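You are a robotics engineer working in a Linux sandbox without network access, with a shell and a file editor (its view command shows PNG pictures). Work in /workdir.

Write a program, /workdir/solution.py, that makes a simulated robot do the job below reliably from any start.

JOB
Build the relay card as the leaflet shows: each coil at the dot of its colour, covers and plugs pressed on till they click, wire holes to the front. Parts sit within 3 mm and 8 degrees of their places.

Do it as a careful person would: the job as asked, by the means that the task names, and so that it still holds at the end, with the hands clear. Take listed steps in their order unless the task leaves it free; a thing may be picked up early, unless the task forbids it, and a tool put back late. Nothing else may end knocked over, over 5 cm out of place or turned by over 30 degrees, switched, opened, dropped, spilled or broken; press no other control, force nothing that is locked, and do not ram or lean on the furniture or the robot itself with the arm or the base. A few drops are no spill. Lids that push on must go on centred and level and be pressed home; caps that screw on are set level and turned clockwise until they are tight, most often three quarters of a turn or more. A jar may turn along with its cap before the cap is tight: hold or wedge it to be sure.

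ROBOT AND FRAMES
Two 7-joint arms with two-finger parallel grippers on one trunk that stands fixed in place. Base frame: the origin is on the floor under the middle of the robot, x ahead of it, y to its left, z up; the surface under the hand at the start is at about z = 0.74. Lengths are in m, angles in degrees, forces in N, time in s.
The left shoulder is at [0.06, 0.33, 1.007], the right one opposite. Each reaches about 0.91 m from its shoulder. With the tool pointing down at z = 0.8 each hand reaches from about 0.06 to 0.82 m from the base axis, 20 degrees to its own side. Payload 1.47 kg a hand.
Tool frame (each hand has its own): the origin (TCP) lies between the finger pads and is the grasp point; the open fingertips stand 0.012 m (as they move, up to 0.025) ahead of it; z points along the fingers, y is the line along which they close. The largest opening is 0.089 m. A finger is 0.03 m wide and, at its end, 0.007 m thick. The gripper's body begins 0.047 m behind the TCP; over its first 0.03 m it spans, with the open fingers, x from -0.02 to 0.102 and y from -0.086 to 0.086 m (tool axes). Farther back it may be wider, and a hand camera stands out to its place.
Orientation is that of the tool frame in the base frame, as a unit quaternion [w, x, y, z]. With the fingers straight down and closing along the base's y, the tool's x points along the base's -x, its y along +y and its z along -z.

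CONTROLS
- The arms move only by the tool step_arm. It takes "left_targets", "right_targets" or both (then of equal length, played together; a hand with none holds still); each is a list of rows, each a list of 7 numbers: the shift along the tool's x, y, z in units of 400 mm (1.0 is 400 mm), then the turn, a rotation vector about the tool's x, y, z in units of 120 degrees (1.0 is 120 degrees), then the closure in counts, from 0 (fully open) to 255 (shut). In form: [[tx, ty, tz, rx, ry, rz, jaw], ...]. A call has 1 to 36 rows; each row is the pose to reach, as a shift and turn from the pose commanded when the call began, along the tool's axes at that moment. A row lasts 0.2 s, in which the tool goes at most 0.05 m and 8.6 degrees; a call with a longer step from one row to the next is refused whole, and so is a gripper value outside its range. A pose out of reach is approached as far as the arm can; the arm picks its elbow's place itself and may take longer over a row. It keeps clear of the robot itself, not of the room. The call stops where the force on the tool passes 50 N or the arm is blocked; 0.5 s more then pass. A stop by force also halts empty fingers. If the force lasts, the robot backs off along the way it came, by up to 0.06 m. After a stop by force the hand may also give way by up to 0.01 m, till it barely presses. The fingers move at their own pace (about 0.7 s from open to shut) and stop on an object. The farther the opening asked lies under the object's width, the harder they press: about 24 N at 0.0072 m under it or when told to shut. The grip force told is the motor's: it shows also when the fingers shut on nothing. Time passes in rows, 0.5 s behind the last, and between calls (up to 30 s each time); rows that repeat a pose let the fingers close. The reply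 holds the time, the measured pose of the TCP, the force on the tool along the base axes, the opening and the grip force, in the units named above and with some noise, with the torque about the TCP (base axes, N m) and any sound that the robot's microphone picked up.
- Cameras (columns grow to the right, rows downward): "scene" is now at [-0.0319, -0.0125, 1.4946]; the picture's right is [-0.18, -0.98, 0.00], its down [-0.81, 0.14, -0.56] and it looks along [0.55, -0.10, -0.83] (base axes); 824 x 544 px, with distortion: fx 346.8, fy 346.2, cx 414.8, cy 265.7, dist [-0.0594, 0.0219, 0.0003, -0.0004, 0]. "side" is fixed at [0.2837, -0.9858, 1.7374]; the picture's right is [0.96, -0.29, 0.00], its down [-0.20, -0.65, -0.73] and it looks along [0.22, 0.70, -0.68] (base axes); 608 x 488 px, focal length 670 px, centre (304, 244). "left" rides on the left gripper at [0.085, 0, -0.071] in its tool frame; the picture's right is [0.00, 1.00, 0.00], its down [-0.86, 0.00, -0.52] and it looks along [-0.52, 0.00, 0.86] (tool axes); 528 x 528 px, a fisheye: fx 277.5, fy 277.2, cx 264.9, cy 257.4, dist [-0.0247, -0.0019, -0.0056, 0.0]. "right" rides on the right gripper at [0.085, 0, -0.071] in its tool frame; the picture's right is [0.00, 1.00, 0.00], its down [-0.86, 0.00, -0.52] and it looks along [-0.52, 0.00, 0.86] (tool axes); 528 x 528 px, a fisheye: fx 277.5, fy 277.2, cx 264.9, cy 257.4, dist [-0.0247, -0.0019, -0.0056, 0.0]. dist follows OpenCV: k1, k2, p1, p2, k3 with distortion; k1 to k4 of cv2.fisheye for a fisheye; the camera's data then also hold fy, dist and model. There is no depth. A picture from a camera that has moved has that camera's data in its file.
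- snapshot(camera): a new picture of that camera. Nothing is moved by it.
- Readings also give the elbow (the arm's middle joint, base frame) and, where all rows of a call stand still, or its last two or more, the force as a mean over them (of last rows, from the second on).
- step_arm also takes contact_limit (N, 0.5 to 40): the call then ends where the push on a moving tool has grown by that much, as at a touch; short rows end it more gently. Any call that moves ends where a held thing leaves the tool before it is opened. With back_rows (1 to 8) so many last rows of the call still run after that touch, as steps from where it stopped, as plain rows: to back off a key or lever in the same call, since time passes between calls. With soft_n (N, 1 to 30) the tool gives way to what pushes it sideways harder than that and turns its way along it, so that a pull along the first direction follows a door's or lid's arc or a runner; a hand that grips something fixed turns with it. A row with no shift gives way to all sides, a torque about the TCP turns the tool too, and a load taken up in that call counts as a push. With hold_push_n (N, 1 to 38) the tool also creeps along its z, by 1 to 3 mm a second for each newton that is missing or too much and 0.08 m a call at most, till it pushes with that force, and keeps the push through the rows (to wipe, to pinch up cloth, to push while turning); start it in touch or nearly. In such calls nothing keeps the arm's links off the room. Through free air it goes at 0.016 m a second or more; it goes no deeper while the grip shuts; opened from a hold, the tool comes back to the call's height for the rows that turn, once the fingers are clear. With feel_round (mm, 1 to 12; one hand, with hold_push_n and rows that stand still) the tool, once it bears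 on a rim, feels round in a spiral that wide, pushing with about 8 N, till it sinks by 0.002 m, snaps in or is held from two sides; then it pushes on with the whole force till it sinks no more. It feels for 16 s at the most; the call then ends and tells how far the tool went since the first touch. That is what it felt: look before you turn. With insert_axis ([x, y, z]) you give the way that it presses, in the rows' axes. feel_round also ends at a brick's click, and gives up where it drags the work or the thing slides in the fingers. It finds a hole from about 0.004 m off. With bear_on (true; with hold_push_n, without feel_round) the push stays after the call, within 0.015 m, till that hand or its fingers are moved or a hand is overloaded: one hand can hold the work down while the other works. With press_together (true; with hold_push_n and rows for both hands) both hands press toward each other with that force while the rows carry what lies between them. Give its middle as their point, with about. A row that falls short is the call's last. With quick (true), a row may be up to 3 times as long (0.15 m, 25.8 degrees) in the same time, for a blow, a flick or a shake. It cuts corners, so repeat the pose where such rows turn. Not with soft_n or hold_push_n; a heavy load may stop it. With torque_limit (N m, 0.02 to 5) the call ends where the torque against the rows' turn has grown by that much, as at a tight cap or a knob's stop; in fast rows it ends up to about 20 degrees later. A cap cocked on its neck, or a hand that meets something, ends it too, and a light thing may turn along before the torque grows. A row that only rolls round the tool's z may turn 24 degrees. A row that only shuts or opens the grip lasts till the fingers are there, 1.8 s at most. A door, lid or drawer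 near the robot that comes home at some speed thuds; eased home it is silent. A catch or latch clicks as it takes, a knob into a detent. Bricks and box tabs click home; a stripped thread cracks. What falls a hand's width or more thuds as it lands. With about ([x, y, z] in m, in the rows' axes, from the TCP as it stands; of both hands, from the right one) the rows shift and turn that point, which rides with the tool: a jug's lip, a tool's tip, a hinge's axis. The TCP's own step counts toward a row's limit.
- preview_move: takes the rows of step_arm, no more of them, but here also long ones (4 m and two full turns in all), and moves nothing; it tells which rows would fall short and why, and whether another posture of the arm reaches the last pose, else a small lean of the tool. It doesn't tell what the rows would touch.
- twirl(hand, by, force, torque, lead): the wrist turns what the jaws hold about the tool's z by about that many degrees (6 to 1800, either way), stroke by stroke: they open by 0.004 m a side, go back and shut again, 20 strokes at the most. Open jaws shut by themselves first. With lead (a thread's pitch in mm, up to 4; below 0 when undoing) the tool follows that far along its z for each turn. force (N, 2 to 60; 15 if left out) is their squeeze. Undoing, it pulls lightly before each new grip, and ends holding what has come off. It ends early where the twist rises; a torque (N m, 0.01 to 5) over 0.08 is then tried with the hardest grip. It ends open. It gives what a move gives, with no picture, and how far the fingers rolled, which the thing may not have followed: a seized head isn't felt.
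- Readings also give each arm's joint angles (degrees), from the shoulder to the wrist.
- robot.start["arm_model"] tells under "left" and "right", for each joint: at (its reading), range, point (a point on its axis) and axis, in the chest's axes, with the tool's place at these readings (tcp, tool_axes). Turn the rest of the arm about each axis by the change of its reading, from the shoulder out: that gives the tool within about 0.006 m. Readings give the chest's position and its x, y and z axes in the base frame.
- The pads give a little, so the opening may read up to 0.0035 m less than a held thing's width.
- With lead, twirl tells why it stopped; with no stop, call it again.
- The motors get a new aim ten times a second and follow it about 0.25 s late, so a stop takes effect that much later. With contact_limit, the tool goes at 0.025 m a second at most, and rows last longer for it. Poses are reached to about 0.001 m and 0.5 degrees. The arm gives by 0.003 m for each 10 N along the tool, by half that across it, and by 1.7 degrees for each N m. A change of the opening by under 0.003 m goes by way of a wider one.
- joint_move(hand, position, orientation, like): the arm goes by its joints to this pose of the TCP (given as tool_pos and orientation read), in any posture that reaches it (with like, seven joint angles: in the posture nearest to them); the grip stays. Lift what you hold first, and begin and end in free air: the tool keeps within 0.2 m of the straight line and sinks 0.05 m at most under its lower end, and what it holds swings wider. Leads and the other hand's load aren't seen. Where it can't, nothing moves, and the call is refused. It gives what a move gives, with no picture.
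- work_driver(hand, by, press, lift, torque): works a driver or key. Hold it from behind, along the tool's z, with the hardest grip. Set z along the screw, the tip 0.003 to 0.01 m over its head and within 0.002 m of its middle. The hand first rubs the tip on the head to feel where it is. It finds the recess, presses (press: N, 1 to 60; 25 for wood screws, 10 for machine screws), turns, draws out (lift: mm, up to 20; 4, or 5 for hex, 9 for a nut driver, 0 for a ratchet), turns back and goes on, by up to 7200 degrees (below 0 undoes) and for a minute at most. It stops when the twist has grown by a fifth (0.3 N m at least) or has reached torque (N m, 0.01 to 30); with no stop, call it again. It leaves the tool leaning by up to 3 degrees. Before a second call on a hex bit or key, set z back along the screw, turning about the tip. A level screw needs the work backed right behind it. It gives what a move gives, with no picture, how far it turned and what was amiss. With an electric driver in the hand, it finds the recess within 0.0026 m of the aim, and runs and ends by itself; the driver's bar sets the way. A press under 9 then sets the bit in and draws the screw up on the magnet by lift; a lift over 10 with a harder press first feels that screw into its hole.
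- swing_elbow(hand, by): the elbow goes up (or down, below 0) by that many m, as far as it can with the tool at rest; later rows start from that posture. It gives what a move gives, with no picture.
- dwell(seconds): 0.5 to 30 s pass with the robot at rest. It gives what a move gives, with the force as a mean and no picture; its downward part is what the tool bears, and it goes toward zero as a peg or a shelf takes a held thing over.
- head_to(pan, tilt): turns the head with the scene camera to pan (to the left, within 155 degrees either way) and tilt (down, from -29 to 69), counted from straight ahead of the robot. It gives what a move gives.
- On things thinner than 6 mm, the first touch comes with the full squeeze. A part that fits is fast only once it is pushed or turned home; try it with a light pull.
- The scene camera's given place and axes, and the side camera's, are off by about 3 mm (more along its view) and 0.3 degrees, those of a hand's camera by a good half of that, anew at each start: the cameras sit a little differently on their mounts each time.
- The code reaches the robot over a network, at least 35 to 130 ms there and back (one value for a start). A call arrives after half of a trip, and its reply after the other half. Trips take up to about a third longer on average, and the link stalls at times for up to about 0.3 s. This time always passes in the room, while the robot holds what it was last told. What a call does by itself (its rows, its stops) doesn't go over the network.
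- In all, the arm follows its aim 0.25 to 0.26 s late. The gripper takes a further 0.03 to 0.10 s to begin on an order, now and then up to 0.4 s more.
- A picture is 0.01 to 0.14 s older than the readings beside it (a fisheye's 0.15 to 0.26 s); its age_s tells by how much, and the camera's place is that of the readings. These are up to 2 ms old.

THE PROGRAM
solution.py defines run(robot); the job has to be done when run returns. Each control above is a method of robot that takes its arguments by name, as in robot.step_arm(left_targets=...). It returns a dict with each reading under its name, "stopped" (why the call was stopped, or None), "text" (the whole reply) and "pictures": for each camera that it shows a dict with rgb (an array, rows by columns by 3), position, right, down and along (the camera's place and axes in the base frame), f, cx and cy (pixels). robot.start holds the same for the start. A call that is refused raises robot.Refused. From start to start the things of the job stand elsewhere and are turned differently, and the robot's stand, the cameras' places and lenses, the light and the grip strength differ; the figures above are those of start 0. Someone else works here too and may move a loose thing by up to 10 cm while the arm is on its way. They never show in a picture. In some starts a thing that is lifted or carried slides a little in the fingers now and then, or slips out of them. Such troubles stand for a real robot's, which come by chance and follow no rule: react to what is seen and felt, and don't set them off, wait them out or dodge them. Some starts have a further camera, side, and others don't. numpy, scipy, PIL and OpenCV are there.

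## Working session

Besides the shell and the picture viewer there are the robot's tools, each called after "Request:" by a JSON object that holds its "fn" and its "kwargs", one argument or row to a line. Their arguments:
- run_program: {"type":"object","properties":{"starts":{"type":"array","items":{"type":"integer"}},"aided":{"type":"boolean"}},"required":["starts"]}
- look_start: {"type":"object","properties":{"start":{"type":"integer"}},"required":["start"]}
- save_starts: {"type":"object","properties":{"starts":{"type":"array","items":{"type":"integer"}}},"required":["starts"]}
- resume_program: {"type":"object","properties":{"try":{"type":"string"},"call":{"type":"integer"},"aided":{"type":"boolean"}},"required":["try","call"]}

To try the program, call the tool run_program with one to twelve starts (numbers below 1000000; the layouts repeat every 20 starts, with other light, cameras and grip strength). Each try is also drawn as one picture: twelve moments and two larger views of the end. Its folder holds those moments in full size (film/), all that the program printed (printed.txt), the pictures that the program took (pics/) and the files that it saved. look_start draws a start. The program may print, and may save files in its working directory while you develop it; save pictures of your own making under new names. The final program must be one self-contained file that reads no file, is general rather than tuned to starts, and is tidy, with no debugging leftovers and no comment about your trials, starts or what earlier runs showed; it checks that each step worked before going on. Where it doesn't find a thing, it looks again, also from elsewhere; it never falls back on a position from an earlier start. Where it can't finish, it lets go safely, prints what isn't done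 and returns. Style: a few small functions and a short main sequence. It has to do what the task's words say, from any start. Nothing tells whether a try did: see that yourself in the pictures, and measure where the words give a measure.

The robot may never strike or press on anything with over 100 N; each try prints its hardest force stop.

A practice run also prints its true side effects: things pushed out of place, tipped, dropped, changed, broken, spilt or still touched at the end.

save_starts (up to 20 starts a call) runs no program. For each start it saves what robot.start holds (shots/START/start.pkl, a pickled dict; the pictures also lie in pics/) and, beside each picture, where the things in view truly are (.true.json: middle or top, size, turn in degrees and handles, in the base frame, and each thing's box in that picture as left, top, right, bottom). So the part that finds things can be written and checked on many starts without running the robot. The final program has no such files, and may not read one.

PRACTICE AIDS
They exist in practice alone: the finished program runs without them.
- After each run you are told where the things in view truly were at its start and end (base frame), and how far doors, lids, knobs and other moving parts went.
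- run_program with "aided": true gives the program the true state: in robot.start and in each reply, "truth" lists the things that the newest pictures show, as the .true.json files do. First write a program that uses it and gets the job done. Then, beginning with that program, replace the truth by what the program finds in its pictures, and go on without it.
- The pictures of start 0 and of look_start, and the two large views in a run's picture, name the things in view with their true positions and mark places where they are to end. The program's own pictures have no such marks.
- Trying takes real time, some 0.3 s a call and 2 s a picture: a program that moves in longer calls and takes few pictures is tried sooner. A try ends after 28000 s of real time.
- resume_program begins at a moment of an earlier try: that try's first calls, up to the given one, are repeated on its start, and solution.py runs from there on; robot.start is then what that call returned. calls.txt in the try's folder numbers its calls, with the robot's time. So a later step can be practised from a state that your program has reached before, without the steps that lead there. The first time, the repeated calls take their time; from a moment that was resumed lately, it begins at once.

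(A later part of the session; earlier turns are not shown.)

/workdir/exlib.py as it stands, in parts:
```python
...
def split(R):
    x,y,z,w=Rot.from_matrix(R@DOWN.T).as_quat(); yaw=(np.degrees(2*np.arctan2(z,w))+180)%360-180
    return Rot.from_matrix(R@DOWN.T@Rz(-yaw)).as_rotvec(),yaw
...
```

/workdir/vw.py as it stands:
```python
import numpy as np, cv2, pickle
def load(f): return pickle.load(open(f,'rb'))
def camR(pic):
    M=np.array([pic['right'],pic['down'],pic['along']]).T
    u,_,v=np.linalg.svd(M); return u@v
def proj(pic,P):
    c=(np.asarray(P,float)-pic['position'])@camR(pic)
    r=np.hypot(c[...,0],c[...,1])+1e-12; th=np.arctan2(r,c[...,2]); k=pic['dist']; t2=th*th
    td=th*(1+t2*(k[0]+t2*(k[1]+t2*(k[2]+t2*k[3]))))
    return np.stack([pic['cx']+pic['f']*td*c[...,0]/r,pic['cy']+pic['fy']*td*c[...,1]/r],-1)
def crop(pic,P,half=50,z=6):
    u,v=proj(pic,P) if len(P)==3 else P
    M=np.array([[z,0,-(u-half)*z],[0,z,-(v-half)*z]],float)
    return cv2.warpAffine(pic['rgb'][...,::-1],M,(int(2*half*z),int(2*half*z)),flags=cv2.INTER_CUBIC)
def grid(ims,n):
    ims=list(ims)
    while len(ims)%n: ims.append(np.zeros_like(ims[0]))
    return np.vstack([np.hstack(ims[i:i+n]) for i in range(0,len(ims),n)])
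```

View /workdir/v/a.png

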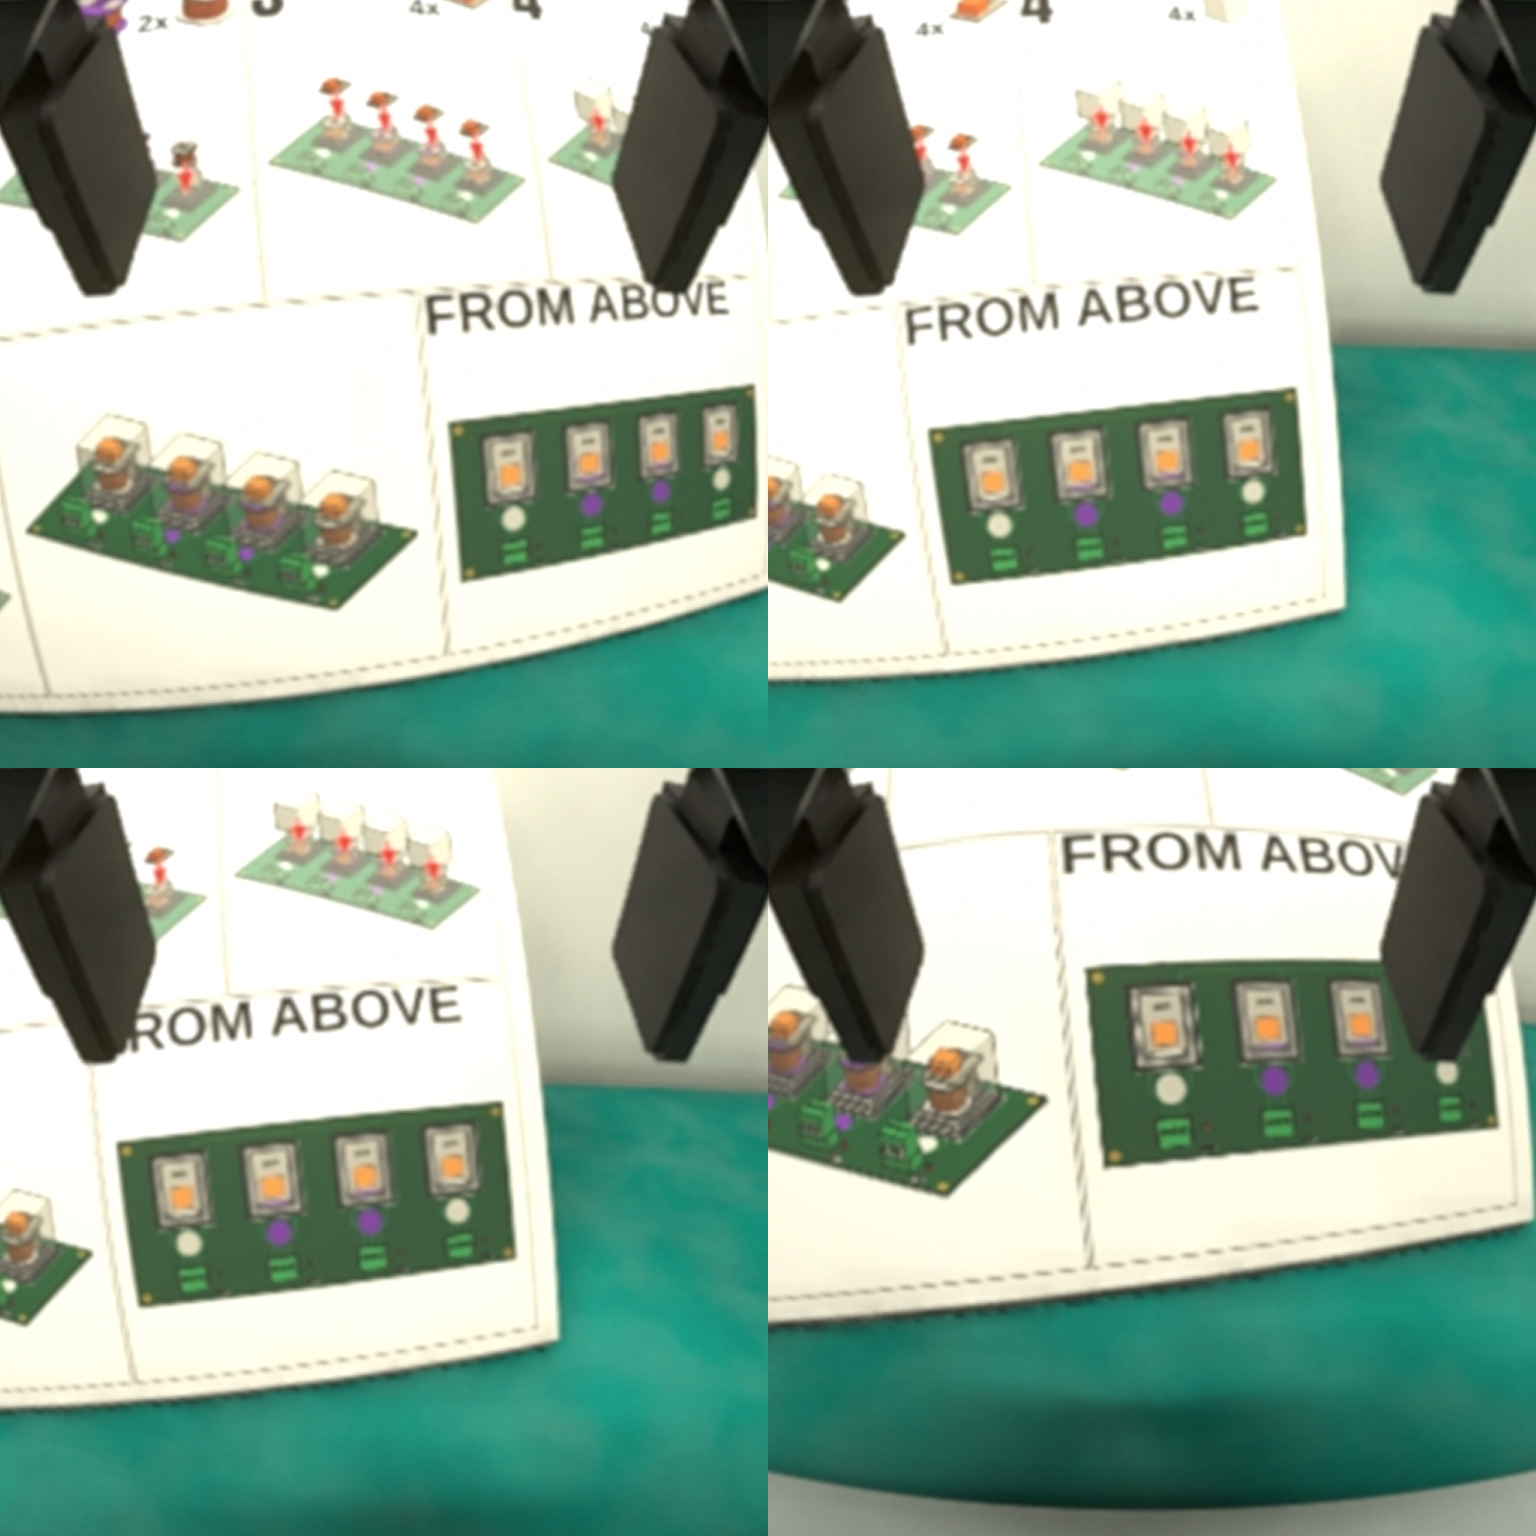

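View /workdir/v/b.png

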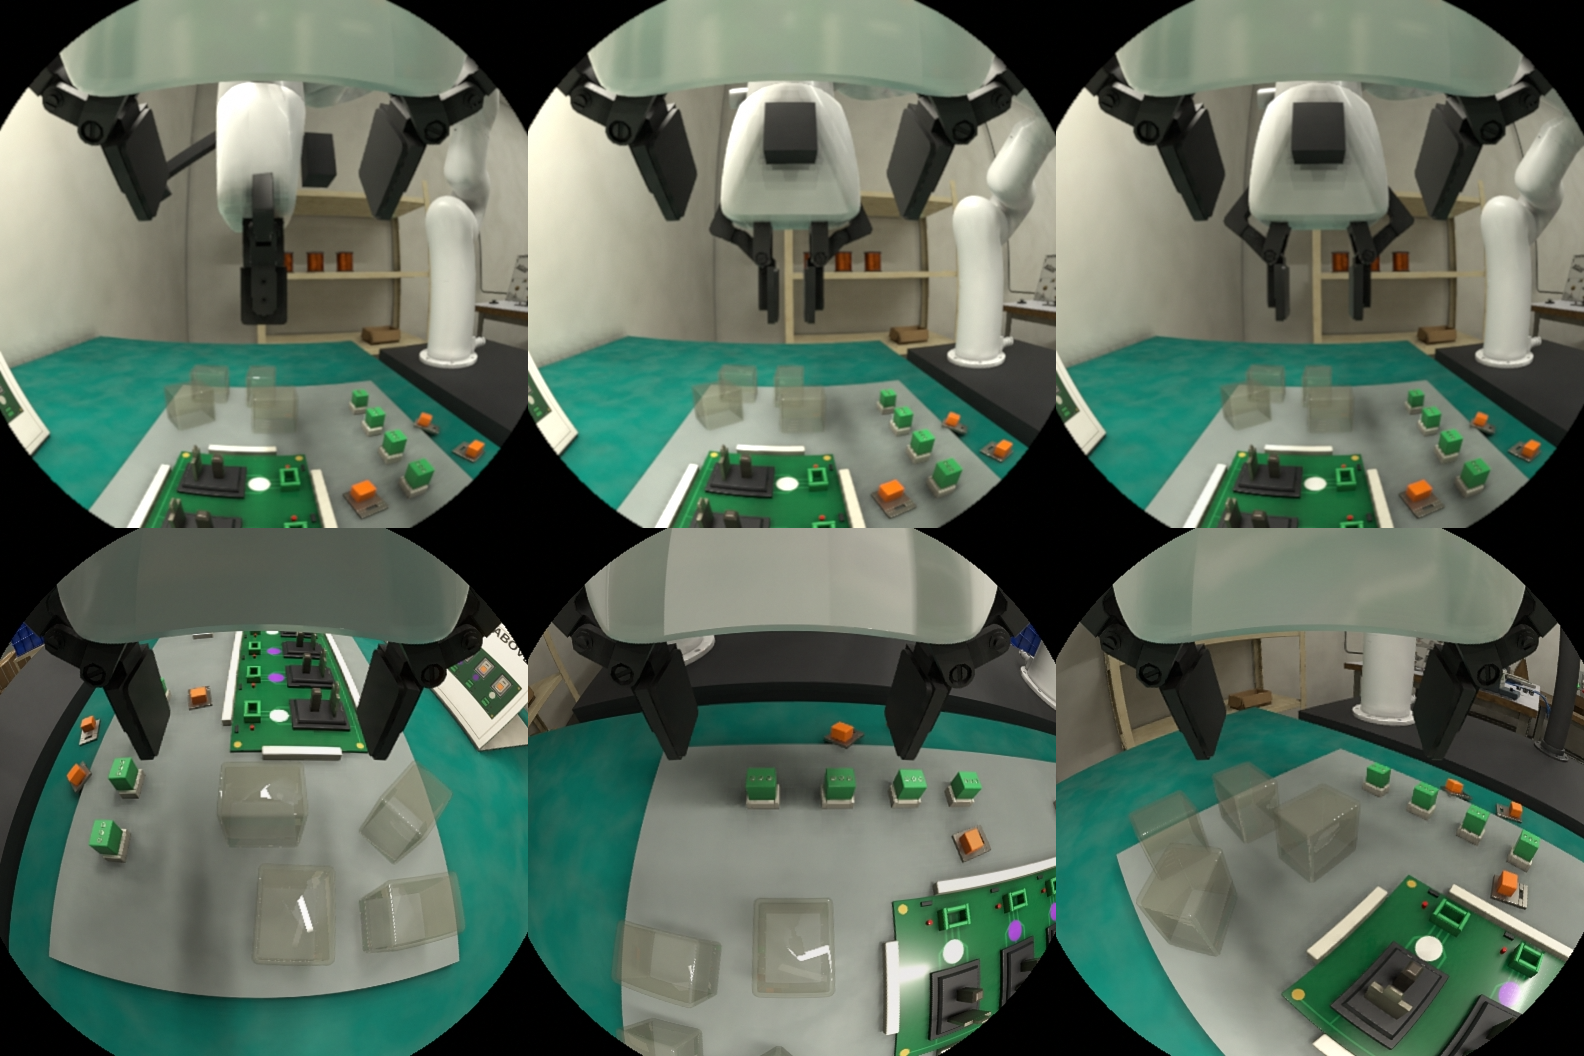

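```bash
cd /workdir; cat >> vw.py <<'E'
def ortho(pic,O,ex,ey,w,h,res=0.0002,gridstep=0.005):
    xs=np.arange(-w,w,res); ys=np.arange(-h,h,res)
    P=np.array(O)+xs[None,:,None]*np.array(ex)-ys[:,None,None]*np.array(ey)
    uv=proj(pic,P).astype(np.float32)
    im=cv2.remap(np.ascontiguousarray(pic['rgb'][...,::-1]),uv[...,0],uv[...,1],cv2.INTER_CUBIC)
    if gridstep:
        g=im.copy()
        for k in range(-100,100):
            c=(0,0,255) if k==0 else (0,255,255) if k%2==0 else (255,255,0)
            x=int(round((k*gridstep+w)/res)); y=int(round((k*gridstep+h)/res))
            cv2.line(g,(x,0),(x,9999),c,1); cv2.line(g,(0,y),(9999,y),c,1)
            if k%2==0:
                for m in (g,im):
                    cv2.putText(m,str(round(k*gridstep*1000)),(x+2,12),0,0.4,(255,255,255),1); cv2.putText(m,str(round(-k*gridstep*1000)),(2,y-2),0,0.4,(255,255,255),1)
        im=cv2.addWeighted(im,0.75,g,0.25,0)
    return im
E
python -c "
from vw import *
D='runs/003_start2/'
P=lambda n: load(D+n+'.pkl')['pic']
cv2.imwrite('v/a.png',ortho(P('rc0'),[0.45,0.05,0.751],[0,-1,0],[1,0,0],0.15,0.075,0.0002,0.005))
"
```

```text
(no output)
```

View /workdir/v/a.png

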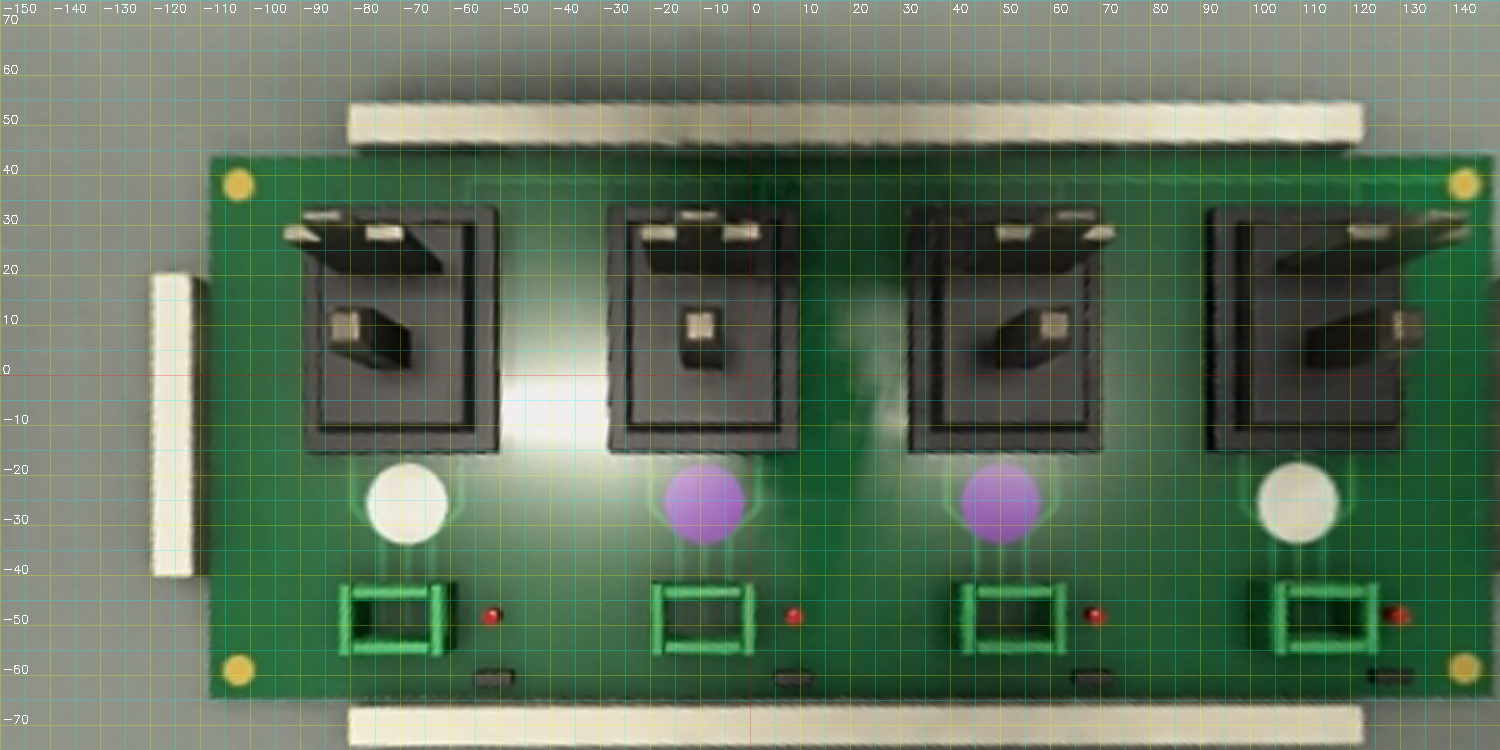

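```bash
cd /workdir; cat > meas.py <<'E'
import numpy as np, cv2, pickle, copy
from scipy.optimize import least_squares
from scipy.spatial.transform import Rotation as Rot
from vw import *
def corr(pic,c):
    p=dict(pic); R=camR(pic); p['position']=pic['position']+R@np.array(c[:3])/1000; R=R@Rot.from_rotvec(np.radians(c[3:6])).as_matrix()
    p['right'],p['down'],p['along']=R.T
    if len(c)>6: p['f']=pic['f']+c[6]; p['fy']=pic['fy']+c[6]; p['cx']=pic['cx']+c[7]; p['cy']=pic['cy']+c[8]
    return p
def prep(pic):
    im=cv2.GaussianBlur(pic['rgb'].astype(np.float32),(0,0),0.5)
    pic['gx']=cv2.Scharr(im,-1,1,0)/32; pic['gy']=cv2.Scharr(im,-1,0,1)/32; return pic
def pj(pic,P): return proj(pic,np.asarray(P)/1000)
def find(pic,P,T,reach):
    uv=pj(pic,P); d=pj(pic,P+T*0.1)-uv; n=d[:,::-1]*[1,-1]; n/=np.linalg.norm(n,axis=1)[:,None]
    st=np.arange(-reach,reach+.01,.1); q=(uv[:,None]+st[None,:,None]*n[:,None]).astype(np.float32)
    g=np.linalg.norm(cv2.remap(pic['gx'],q,None,cv2.INTER_CUBIC)*n[:,None,:1]+cv2.remap(pic['gy'],q,None,cv2.INTER_CUBIC)*n[:,None,1:],axis=2)
    g=cv2.GaussianBlur(g,(15,1),3)
    i=g.argmax(1); ok=(i>0)&(i<len(st)-1)&(g.max(1)>2)&(np.hypot(*(uv-264).T)<285)&(uv[:,1]<400)&(uv.min(1)>3)&(uv.max(1)<524)
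    ok&=~((uv[:,1]>290)&(abs(uv[:,0]-264)>85))
    return uv+st[i][:,None]*n,n,ok
def circle(x,y,z,r,n=24):
    a=np.arange(n)*2*np.pi/n; return np.c_[x+r*np.cos(a),y+r*np.sin(a),np.full(n,z),-np.sin(a),np.cos(a),0*a]
def line(a,b,n=8):
    a=np.array(a,float);b=np.array(b,float); u=np.linspace(.15,.85,n)[:,None]; return np.c_[a+(b-a)*u,np.tile((b-a)/np.linalg.norm(b-a),(n,1))]
def rect(x0,x1,y0,y1,z,n=8):
    c=[(x0,y0,z),(x1,y0,z),(x1,y1,z),(x0,y1,z)]; return np.vstack([line(c[i],c[i-1],n) for i in range(4)])
def cardmodel(g):
    x,y,z,yaw,dx,pitch,r,px,py,pr,pz=g
    E=np.vstack([circle(dx,pitch*k,0,r) for k in(-1.5,-.5,.5,1.5)]+[circle(a*px,b*py,pz,pr,16) for a in(-1,1) for b in(-1,1)])
    R=Rot.from_euler('z',yaw,degrees=True).as_matrix(); return E[:,:3]@R.T+[x,y,z],E[:,3:]@R.T
def calib(pics,g0,nc=6,free=None):
    x=np.r_[np.zeros(nc),g0]; free=list(range(len(x))) if free is None else free
    for reach in(6,4,3,2,1.5,1.5):
        P,T=cardmodel(x[nc:]); obs=[find(corr(p,x[:nc]),P,T,reach) for p in pics]
        def res(v):
            y=x.copy(); y[free]=v
            P,_=cardmodel(y[nc:]); return np.concatenate([((pj(corr(p,y[:nc]),P)-q)*n).sum(1)[ok] for p,(q,n,ok) in zip(pics,obs)])
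        r=least_squares(res,x[free],loss='cauchy',f_scale=reach/5); x[free]=r.x
    print('cam',x[:nc].round(2),'card',x[nc:].round(2),'med',np.median(abs(r.fun)).round(3),len(r.fun))
    return x
if __name__=='__main__':
    np.set_printoptions(suppress=True,linewidth=200)
    D='runs/003_start2/'; C={}
    for h,n in(('r',7),('l',5)):
        pics=[prep(load(D+f'{h}c{i}.pkl')['pic']) for i in range(n)]
        g0=[440,30,751,0,-16,60,8,49,124,3,0]
        C[h]=calib(pics,g0)[:6]; calib(pics,g0,9)
        calib([pics[i] for i in (0,2,n-3 if h=='r' else 3)],g0,6,list(range(8))+[9])
    pickle.dump(C,open('cal3.pkl','wb'))
E
python meas.py
```

```text
cam [ 0.29  1.37 -2.49 -0.16  0.06  0.01] card [440.23  29.82 752.18   0.05 -15.51  59.96   8.12  49.01 123.88   3.05  -0.03] med 0.189 1079
cam [ 0.41  1.35 -1.91 -0.22  0.2   0.04 -0.5   0.79  0.28] card [440.23  29.84 752.15   0.03 -15.49  59.9    8.11  48.95 123.77   3.05  -0.02] med 0.11 1080
cam [ 0.44  0.87 -1.59 -0.14  0.15 -0.26] card [440.81  29.75 751.     0.37 -16.    60.     8.    49.   124.     3.     0.  ] med 0.203 480
cam [ 0.58 -2.4   0.87 -0.05  0.14  0.12] card [439.84  29.69 752.37   0.13 -15.46  59.91   8.23  48.98 123.73   3.12  -0.13] med 0.194 786
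cam [ 0.71 -2.5   1.85 -0.03  0.32  0.15 -1.01  1.04 -0.09] card [439.85  29.71 752.29   0.11 -15.44  59.85   8.23  48.94 123.69   3.13  -0.11] med 0.194 786
cam [ 0.9  -2.94  1.63 -0.05  0.04  0.19] card [440.02  29.84 751.     0.03 -16.    60.     8.    49.   124.     3.     0.  ] med 0.3 478
```

```bash
cd /workdir; cat > meas2.py <<'E'
from meas import *
np.set_printoptions(suppress=True,linewidth=200)
D='runs/003_start2/'
CAL={'right':[0.41,1.35,-1.91,-0.22,0.2,0.04,-0.5,0.79,0.28],'left':[0.71,-2.5,1.85,-0.03,0.32,0.15,-1.01,1.04,-0.09]}
def P(n):
    d=load(D+n+'.pkl'); return prep(corr(d['pic'],CAL[d['h']]))
if __name__=='__main__':
    r=0.00016
    ims=[ortho(P('rc3'),[0.44,0.06+0.0035,0.752+0.02],[1,0,0],[0,0,1],0.06,0.03,r),
     ortho(P('rc6'),[0.44,0.0-0.010,0.752+0.02],[1,0,0],[0,0,1],0.06,0.03,r),
     ortho(P('rc1'),[0.44+0.029,0.06,0.752+0.02],[0,-1,0],[0,0,1],0.06,0.03,r),
     ortho(P('rc1'),[0.44-0.045,0.06,0.752+0.02],[0,-1,0],[0,0,1],0.06,0.03,r),
     ortho(P('f1'),[0.42,-0.1+0.015,0.9+0.0],[1,0,0],[0,0,1],0.06,0.03,r),
     ortho(P('f0'),[0.42,-0.1+0.016,0.9+0.0],[1,0,0],[0,0,1],0.06,0.03,r)]
    cv2.imwrite('v/a.png',grid([i[:375,:750] for i in ims],2))
    r=0.0004
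    ims=[ortho(P(n),[0.42,-0.1+dy,0.9+0.05],[1,0,0],[0,0,1],0.12,0.09,r,0.01)[:450,:600] for n,dy in (('f0',0.01),('f1',0.01),('f2',0.01),('f3',0.01))]
    cv2.imwrite('v/b.png',grid(ims,2))
E
python meas2.py
```

```text
(no output)
```

View /workdir/v/a.png

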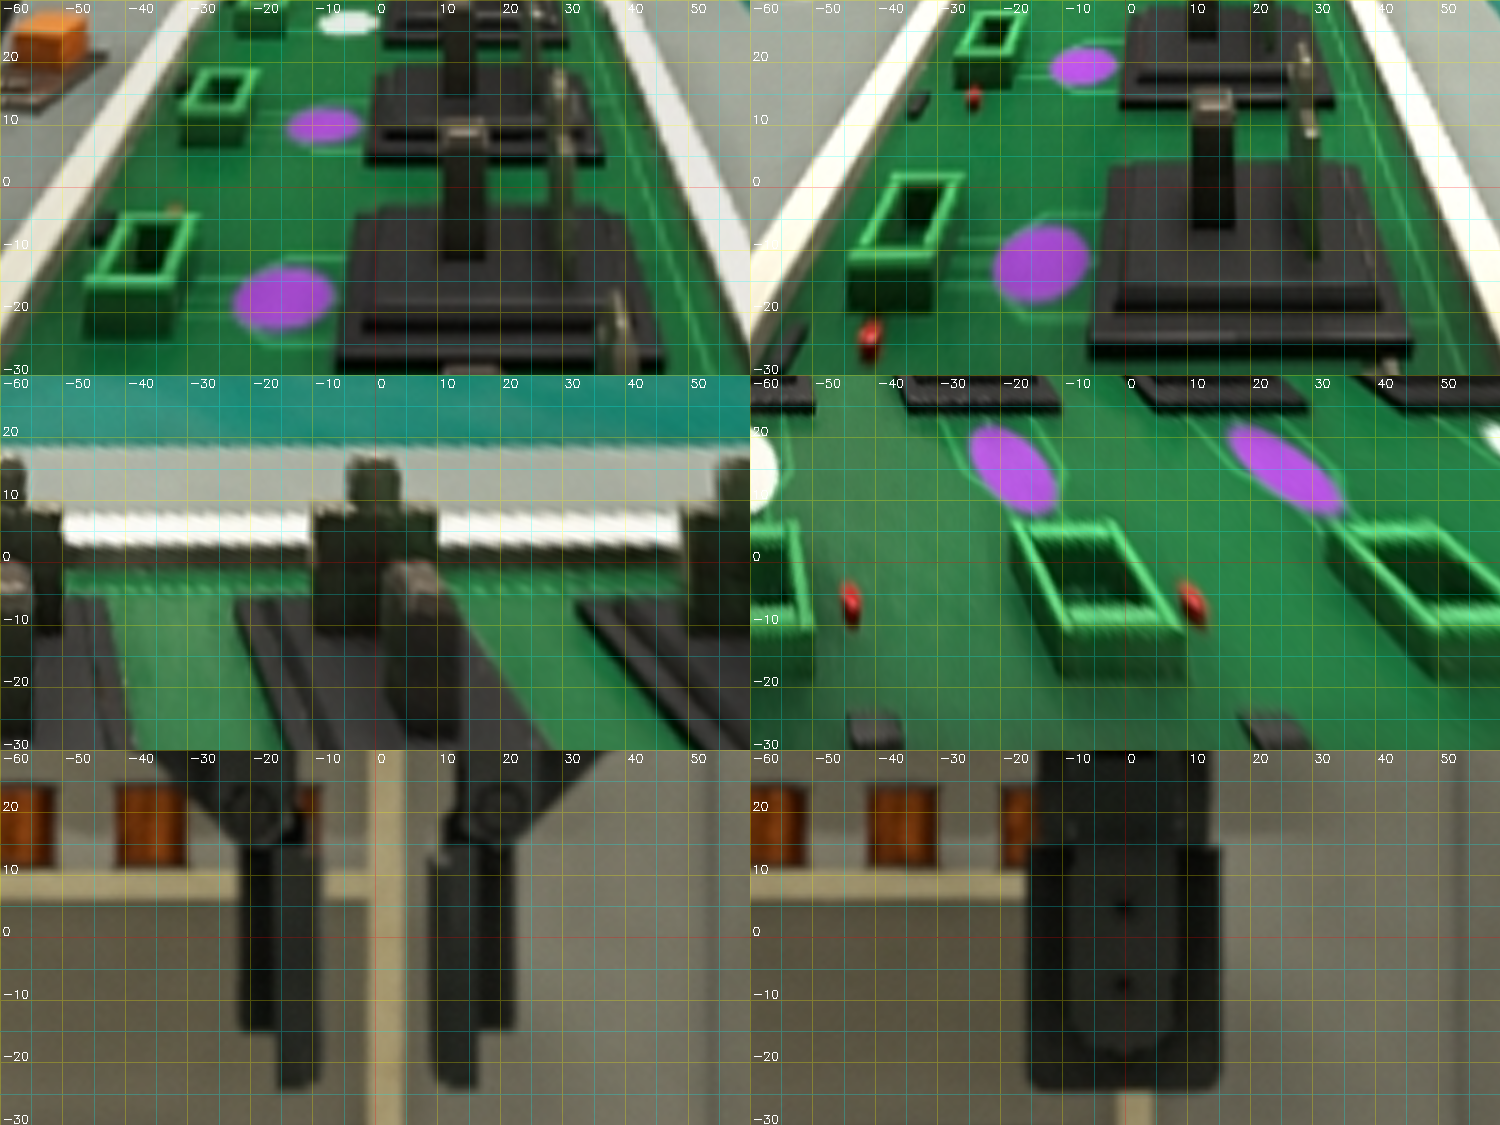

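View /workdir/v/b.png

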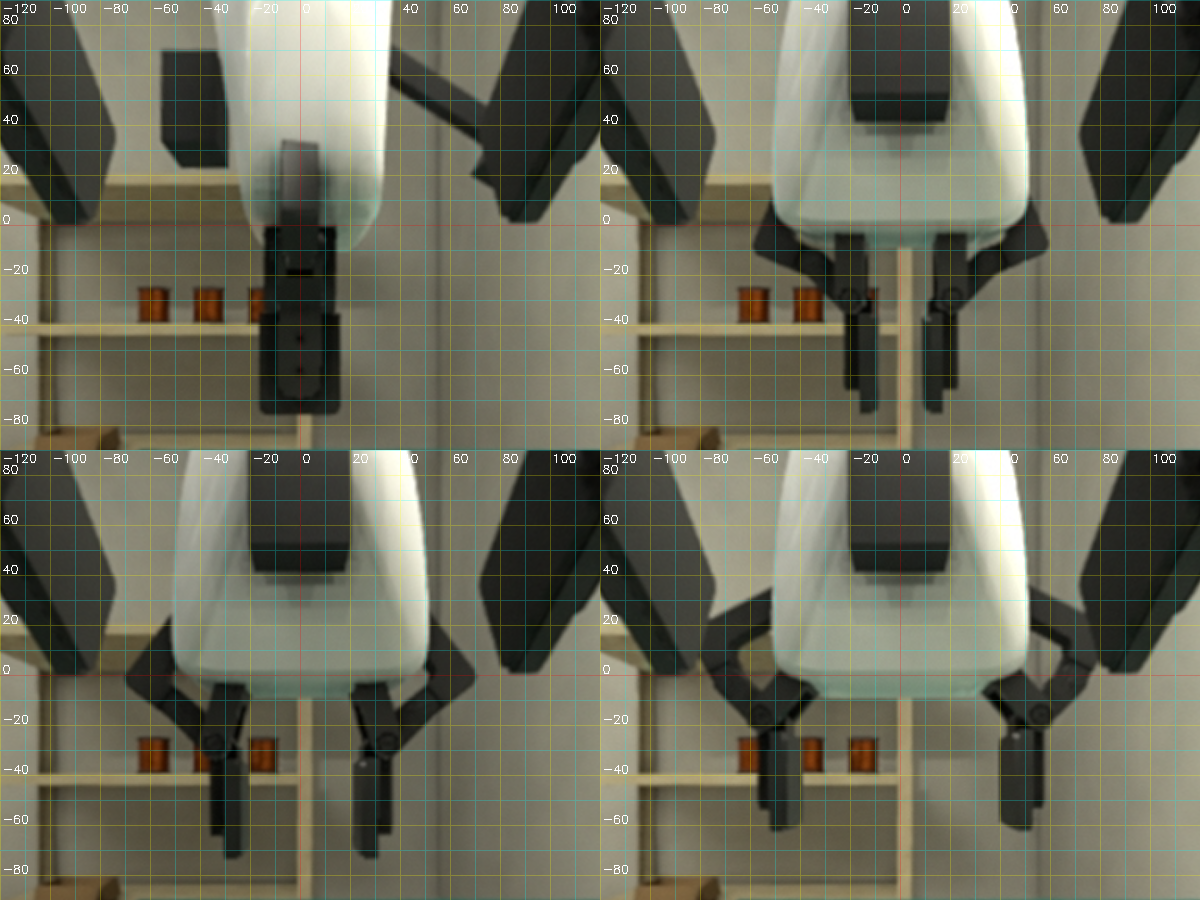

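```bash
cd /workdir; cat > meas3.py <<'E'
from meas2 import *
def prism(poly,z0,z1,n=8,vert=True):
    poly=np.array(poly,float); E=[];H=[[0,0,1,z1],[0,0,-1,-z0]]
    for a,b in zip(poly,np.roll(poly,-1,0)):
        E+=[line([*a,z0],[*b,z0],n),line([*a,z1],[*b,z1],n)]+([line([*a,z0],[*a,z1],n)] if vert else [])
        m=np.array([b[1]-a[1],a[0]-b[0]]); m/=np.linalg.norm(m); H.append([*m,0,m@a])
    return np.vstack(E),np.array(H)
def box(cx,cy,sx,sy,z0,z1,n=8): return prism([(cx-sx/2,cy-sy/2),(cx+sx/2,cy-sy/2),(cx+sx/2,cy+sy/2),(cx-sx/2,cy+sy/2)],z0,z1,n)
def visible(P,eye,Hs):
    ok=np.ones(len(P),bool); d=eye-P
    for H in Hs:
        if H is None: continue
        num=H[:,3]-0.1-P@H[:,:3].T; den=d@H[:,:3].T; t=num/np.where(abs(den)<1e-9,1e-9,den)
        ok&=~(np.maximum(np.where(den<0,t,0).max(1),0)<np.where(den>=0,t,1).min(1))
    return ok
def fit(model,p0,pics,name,fixed=(),half=50,z=3.5,reaches=(3,2,2,1.5,1.2,1.2)):
    p=dict(p0); keys=[k for k in p if k not in fixed]
    def world(p):
        S=model(type('A',(),p)); E=np.vstack([s[0] for s in S]); R=Rot.from_euler('z',p['yaw'],degrees=True).as_matrix(); t=np.array([p['X'],p['Y'],p['Z']])
        return E[:,:3]@R.T+t,E[:,3:]@R.T,lambda pic: visible(E[:,:3],R.T@(pic['position']*1000-t),[s[1] for s in S])
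    for reach in reaches:
        W,T,vis=world(p); obs=[]
        for pic in pics:
            q,n,ok=find(pic,W,T,reach); obs.append((q,n,ok&vis(pic)))
        x0=np.array([p[k] for k in keys],float)
        def res(v):
            W=world({**p,**dict(zip(keys,v))})[0]
            return np.concatenate([((pj(pic,W)-q)*n).sum(1)[ok] for pic,(q,n,ok) in zip(pics,obs)]+[(v-x0)*0.1])
        r=least_squares(res,x0,loss='cauchy',f_scale=reach/4,max_nfev=10); p.update(zip(keys,r.x))
    print(name,{k:round(float(v),2) for k,v in p.items()},'med',np.median(abs(r.fun)).round(2))
    W,T,vis=world(p); ims=[]
    for pic in pics:
        c=pj(pic,W.mean(0)); im=crop(pic,c,half,z).copy()
        for u in (pj(pic,W[vis(pic)])-c+half)*z: cv2.circle(im,(int(u[0]*8),int(u[1]*8)),6,(0,0,255),-1,cv2.LINE_AA,3)
        ims.append(cv2.resize(im[::-1,::-1],(380,380)))
    return p,ims
def flange(sx,sy,r):
    a1=np.arccos(min(sx/2/r,.999)); a2=np.arcsin(min(sy/2/r,.999)); a=np.linspace(a1,a2,4); a=np.r_[a,np.pi-a[::-1]]; a=np.r_[a,a+np.pi]
    return np.c_[np.cos(a),np.sin(a)]*r
if __name__=='__main__':
    out=[]
    cp=[P(n) for n in 'rc0 rc1 rc3 rc6 rc2 rc4 rc5 lc0 lc1 lc2 lc3 lc4'.split()]
    m=lambda a:[box(a.bx,0,a.b1x,a.b1y,0,a.b1z),box(a.bx2,0,a.b2x,a.b2y,a.b1z,a.b2z),box(a.cx,0,a.cw,a.cw,a.b2z,a.cz),(rect(a.cx-a.ct/2,a.cx+a.ct/2,-a.ct/2,a.ct/2,a.cz2),None),box(a.yx,0,a.yt,a.yw,a.b2z,a.yz),box(a.yx,0,a.yt,a.tw,a.yz,a.tz),box(a.sx,0,a.s1,a.s2,0,a.sz),(rect(a.sx-a.s3/2,a.sx+a.s3/2,-a.s4/2,a.s4/2,a.sz),None)]
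    for Y in (59.8,-0.2):
        p,ims=fit(m,dict(X=440.1,Y=Y,Z=752.1,yaw=0,bx=19,bx2=19,b1x=48,b1y=38,b1z=4,b2x=40,b2y=29,b2z=9,cx=14,cw=7,cz=27,ct=4.5,cz2=29,yx=30,yt=2,yw=20,yz=29,tw=8,tz=36,sx=-38,s1=13,s2=19.5,s3=9,s4=15.5,sz=8),cp,'base',('X','Y','Z','yaw'),80,2.4)
    out+=ims[:4]
    m=lambda a:[box(a.px,0,a.L,a.W,0,a.t),box(0,0,a.c1,a.c2,a.t,a.h),(rect(a.s-a.s1/2,a.s+a.s1/2,-a.s2/2,a.s2/2,a.t),None)]
    p,ims=fit(m,dict(X=303.5,Y=160.3,Z=749,yaw=171,px=5,L=31,W=22,t=3,c1=13,c2=13,h=13,s=14,s1=3.5,s2=10),[P('arm%d'%i) for i in range(4)],'arm',(),45,reaches=(4,3,3,2,2,1.5,1.2)); out+=ims
    m=lambda a:[box(0,0,a.L,a.W,a.z0,a.h)]+[(np.vstack([line((-a.L/2,y+s*a.hw/2,a.h0),(-a.L/2,y+s*a.hw/2,a.h1),4) for s in(-1,1)]+[line((-a.L/2,y-a.hw/2,h),(-a.L/2,y+a.hw/2,h),4) for h in(a.h0,a.h1)]),None) for y in(-a.hp,0,a.hp)]+[box(0,0,a.n1,a.n2,0,a.nz)]
    p,ims=fit(m,dict(X=310,Y=-30,Z=749,yaw=0,L=15,W=18,z0=9,h=24,hw=3.4,hp=5,h0=11.5,h1=17,n1=13,n2=19,nz=6),[P('plug%d'%i) for i in range(4)],'plug',('Z',),40); out+=ims
    m=lambda a:[prism(flange(a.L,a.W,a.r),0,a.t,3,False),prism(flange(a.L,a.W,a.r),a.h-a.t,a.h,3,False),prism(circle(0,0,0,a.wr,16)[:,:2],a.t,a.h-a.t,2,False),(rect(-a.b/2,a.b/2,-a.b2/2,a.b2/2,a.h),None),(rect(-a.s1/2,a.s1/2,-a.s2/2,a.s2/2,a.h),None)]
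    p,ims=fit(m,dict(X=440,Y=285,Z=749,yaw=0,L=24,W=26,r=14,t=1.5,h=19,wr=10.5,b=8,b2=8,s1=9,s2=24),[P('coil%d'%i) for i in range(3)],'coil',(),45); out+=ims[1:]
    p,ims=fit(m,dict(X=440,Y=230,Z=749,yaw=0,L=24,W=26,r=14,t=1.5,h=19,wr=10.5,b=8,b2=8,s1=9,s2=24),[P('coil%d'%i) for i in range(3)],'coil',(),45); out+=ims[:2]
    cv2.imwrite('v/a.png',grid(out,4))
    m=lambda a:[box(0,0,a.L,a.W,0,a.h,12)]
    p,ims=fit(m,dict(X=410,Y=-160,Z=749,yaw=0,L=46,W=35,h=42),[P('cov%d'%i) for i in range(5)],'cover',(),75)
    cv2.imwrite('v/b.png',grid(ims,3))
E
python meas3.py
```

```text
base {'X': 440.1, 'Y': 59.8, 'Z': 752.1, 'yaw': 0.0, 'bx': 18.97, 'bx2': 19.51, 'b1x': 48.75, 'b1y': 37.4, 'b1z': 3.94, 'b2x': 39.21, 'b2y': 30.1, 'b2z': 8.0, 'cx': 13.97, 'cw': 7.41, 'cz': 27.98, 'ct': 4.5, 'cz2': 27.72, 'yx': 29.59, 'yt': 2.01, 'yw': 19.72, 'yz': 28.49, 'tw': 7.94, 'tz': 36.12, 'sx': -38.03, 's1': 13.12, 's2': 20.09, 's3': 8.12, 's4': 15.21, 'sz': 8.27} med 0.29
base {'X': 440.1, 'Y': -0.2, 'Z': 752.1, 'yaw': 0.0, 'bx': 19.07, 'bx2': 18.85, 'b1x': 48.83, 'b1y': 37.52, 'b1z': 3.67, 'b2x': 40.83, 'b2y': 29.82, 'b2z': 7.83, 'cx': 14.0, 'cw': 7.08, 'cz': 28.29, 'ct': 4.67, 'cz2': 27.73, 'yx': 29.75, 'yt': 2.04, 'yw': 19.7, 'yz': 28.01, 'tw': 7.61, 'tz': 36.26, 'sx': -37.89, 's1': 13.38, 's2': 20.14, 's3': 8.22, 's4': 15.22, 'sz': 8.31} med 0.29
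arm {'X': 304.17, 'Y': 159.71, 'Z': 749.32, 'yaw': 171.11, 'px': 5.8, 'L': 30.86, 'W': 21.44, 't': 2.31, 'c1': 12.36, 'c2': 13.74, 'h': 12.54, 's': 15.32, 's1': 3.86, 's2': 9.24} med 0.18
plug {'X': 310.38, 'Y': -30.29, 'Z': 749.0, 'yaw': -0.47, 'L': 14.75, 'W': 17.63, 'z0': 8.71, 'h': 23.95, 'hw': 3.68, 'hp': 5.3, 'h0': 8.71, 'h1': 16.44, 'n1': 13.36, 'n2': 21.39, 'nz': 7.4} med 0.12
coil {'X': 439.55, 'Y': 284.97, 'Z': 750.46, 'yaw': 0.26, 'L': 24.23, 'W': 26.6, 'r': 14.03, 't': 0.13, 'h': 17.37, 'wr': 9.62, 'b': 7.25, 'b2': 6.99, 's1': 9.41, 's2': 26.52} med 0.23
coil {'X': 439.9, 'Y': 229.89, 'Z': 749.97, 'yaw': 1.71, 'L': 23.89, 'W': 26.71, 'r': 13.94, 't': 0.04, 'h': 17.94, 'wr': 9.13, 'b': 8.19, 'b2': 7.35, 's1': 9.13, 's2': 26.77} med 0.19
cover {'X': 410.66, 'Y': -160.03, 'Z': 749.16, 'yaw': -0.26, 'L': 44.37, 'W': 34.6, 'h': 41.32} med 0.24
```

View /workdir/v/a.png

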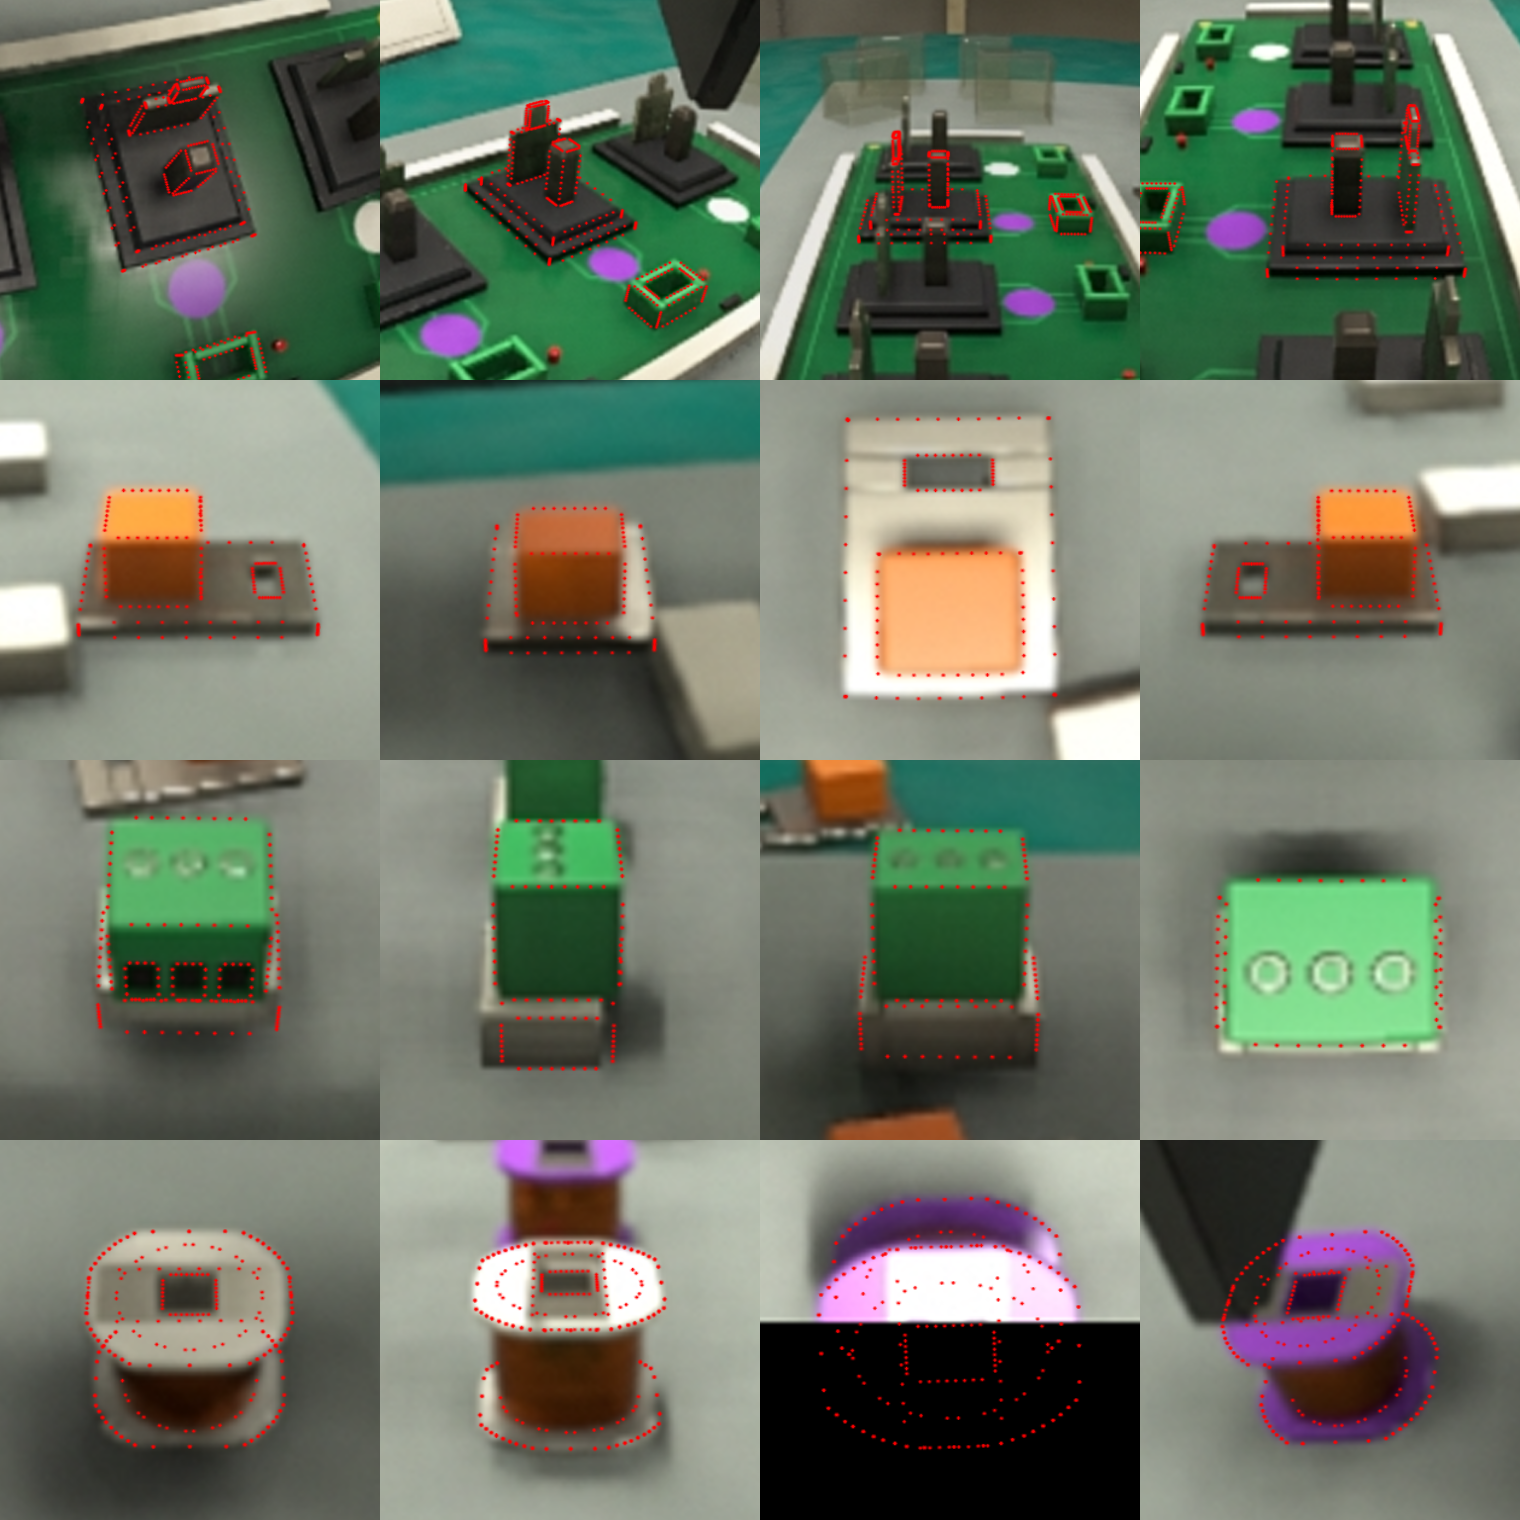

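```bash
cd /workdir; cat > col.py <<'E'
from vw import *
import json
def chroma(im):
    l=np.log(cv2.GaussianBlur(im.astype(np.float32),(0,0),0.8)+8); return l
ims=[]
for s in range(20):
    st=load(f'shots/{s}/start.pkl'); pic=st['pictures']['right']
    T=[t['centre'] for t in json.load(open(f'shots/{s}/pics/000_right.true.json'))['things'] if 'cover' in t['name']]
    c=np.mean(T,0) if T else [0.5,-0.3,0.77]
    a=crop(pic,c,78,1.0); l=chroma(a); y=l[...,2]-l[...,0]
    grey=(np.ptp(l,axis=2)<0.25)&(l.min(2)>4)
    y0=np.median(y[grey])
    g=np.clip(128+(y-y0)*700,0,255).astype(np.uint8)
    ims+=[a,cv2.cvtColor(g,cv2.COLOR_GRAY2BGR)]
A=grid(ims,10)
ims=[]
for D,n in [('002_start8','cov1'),('002_start8','plug2'),('002_start8','leaf2'),('003_start2','cov0'),('003_start2','cov1'),('003_start2','cov2'),('003_start2','cov3'),('003_start2','cov4')]:
    a=load(f'runs/{D}/{n}.pkl')['pic']['rgb'][::-1,::-1,::-1][130:]; l=chroma(a); y=l[...,2]-l[...,0]
    grey=(np.ptp(l,axis=2)<0.25)&(l.min(2)>4); y0=np.median(y[grey])
    g=np.clip(128+(y-y0)*700,0,255).astype(np.uint8); ims.append(cv2.resize(cv2.cvtColor(g,cv2.COLOR_GRAY2BGR),(390,294)))
cv2.imwrite('v/a.png',np.vstack([A,grid(ims,4)]))
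E
python col.py
```

```text
(no output)
```

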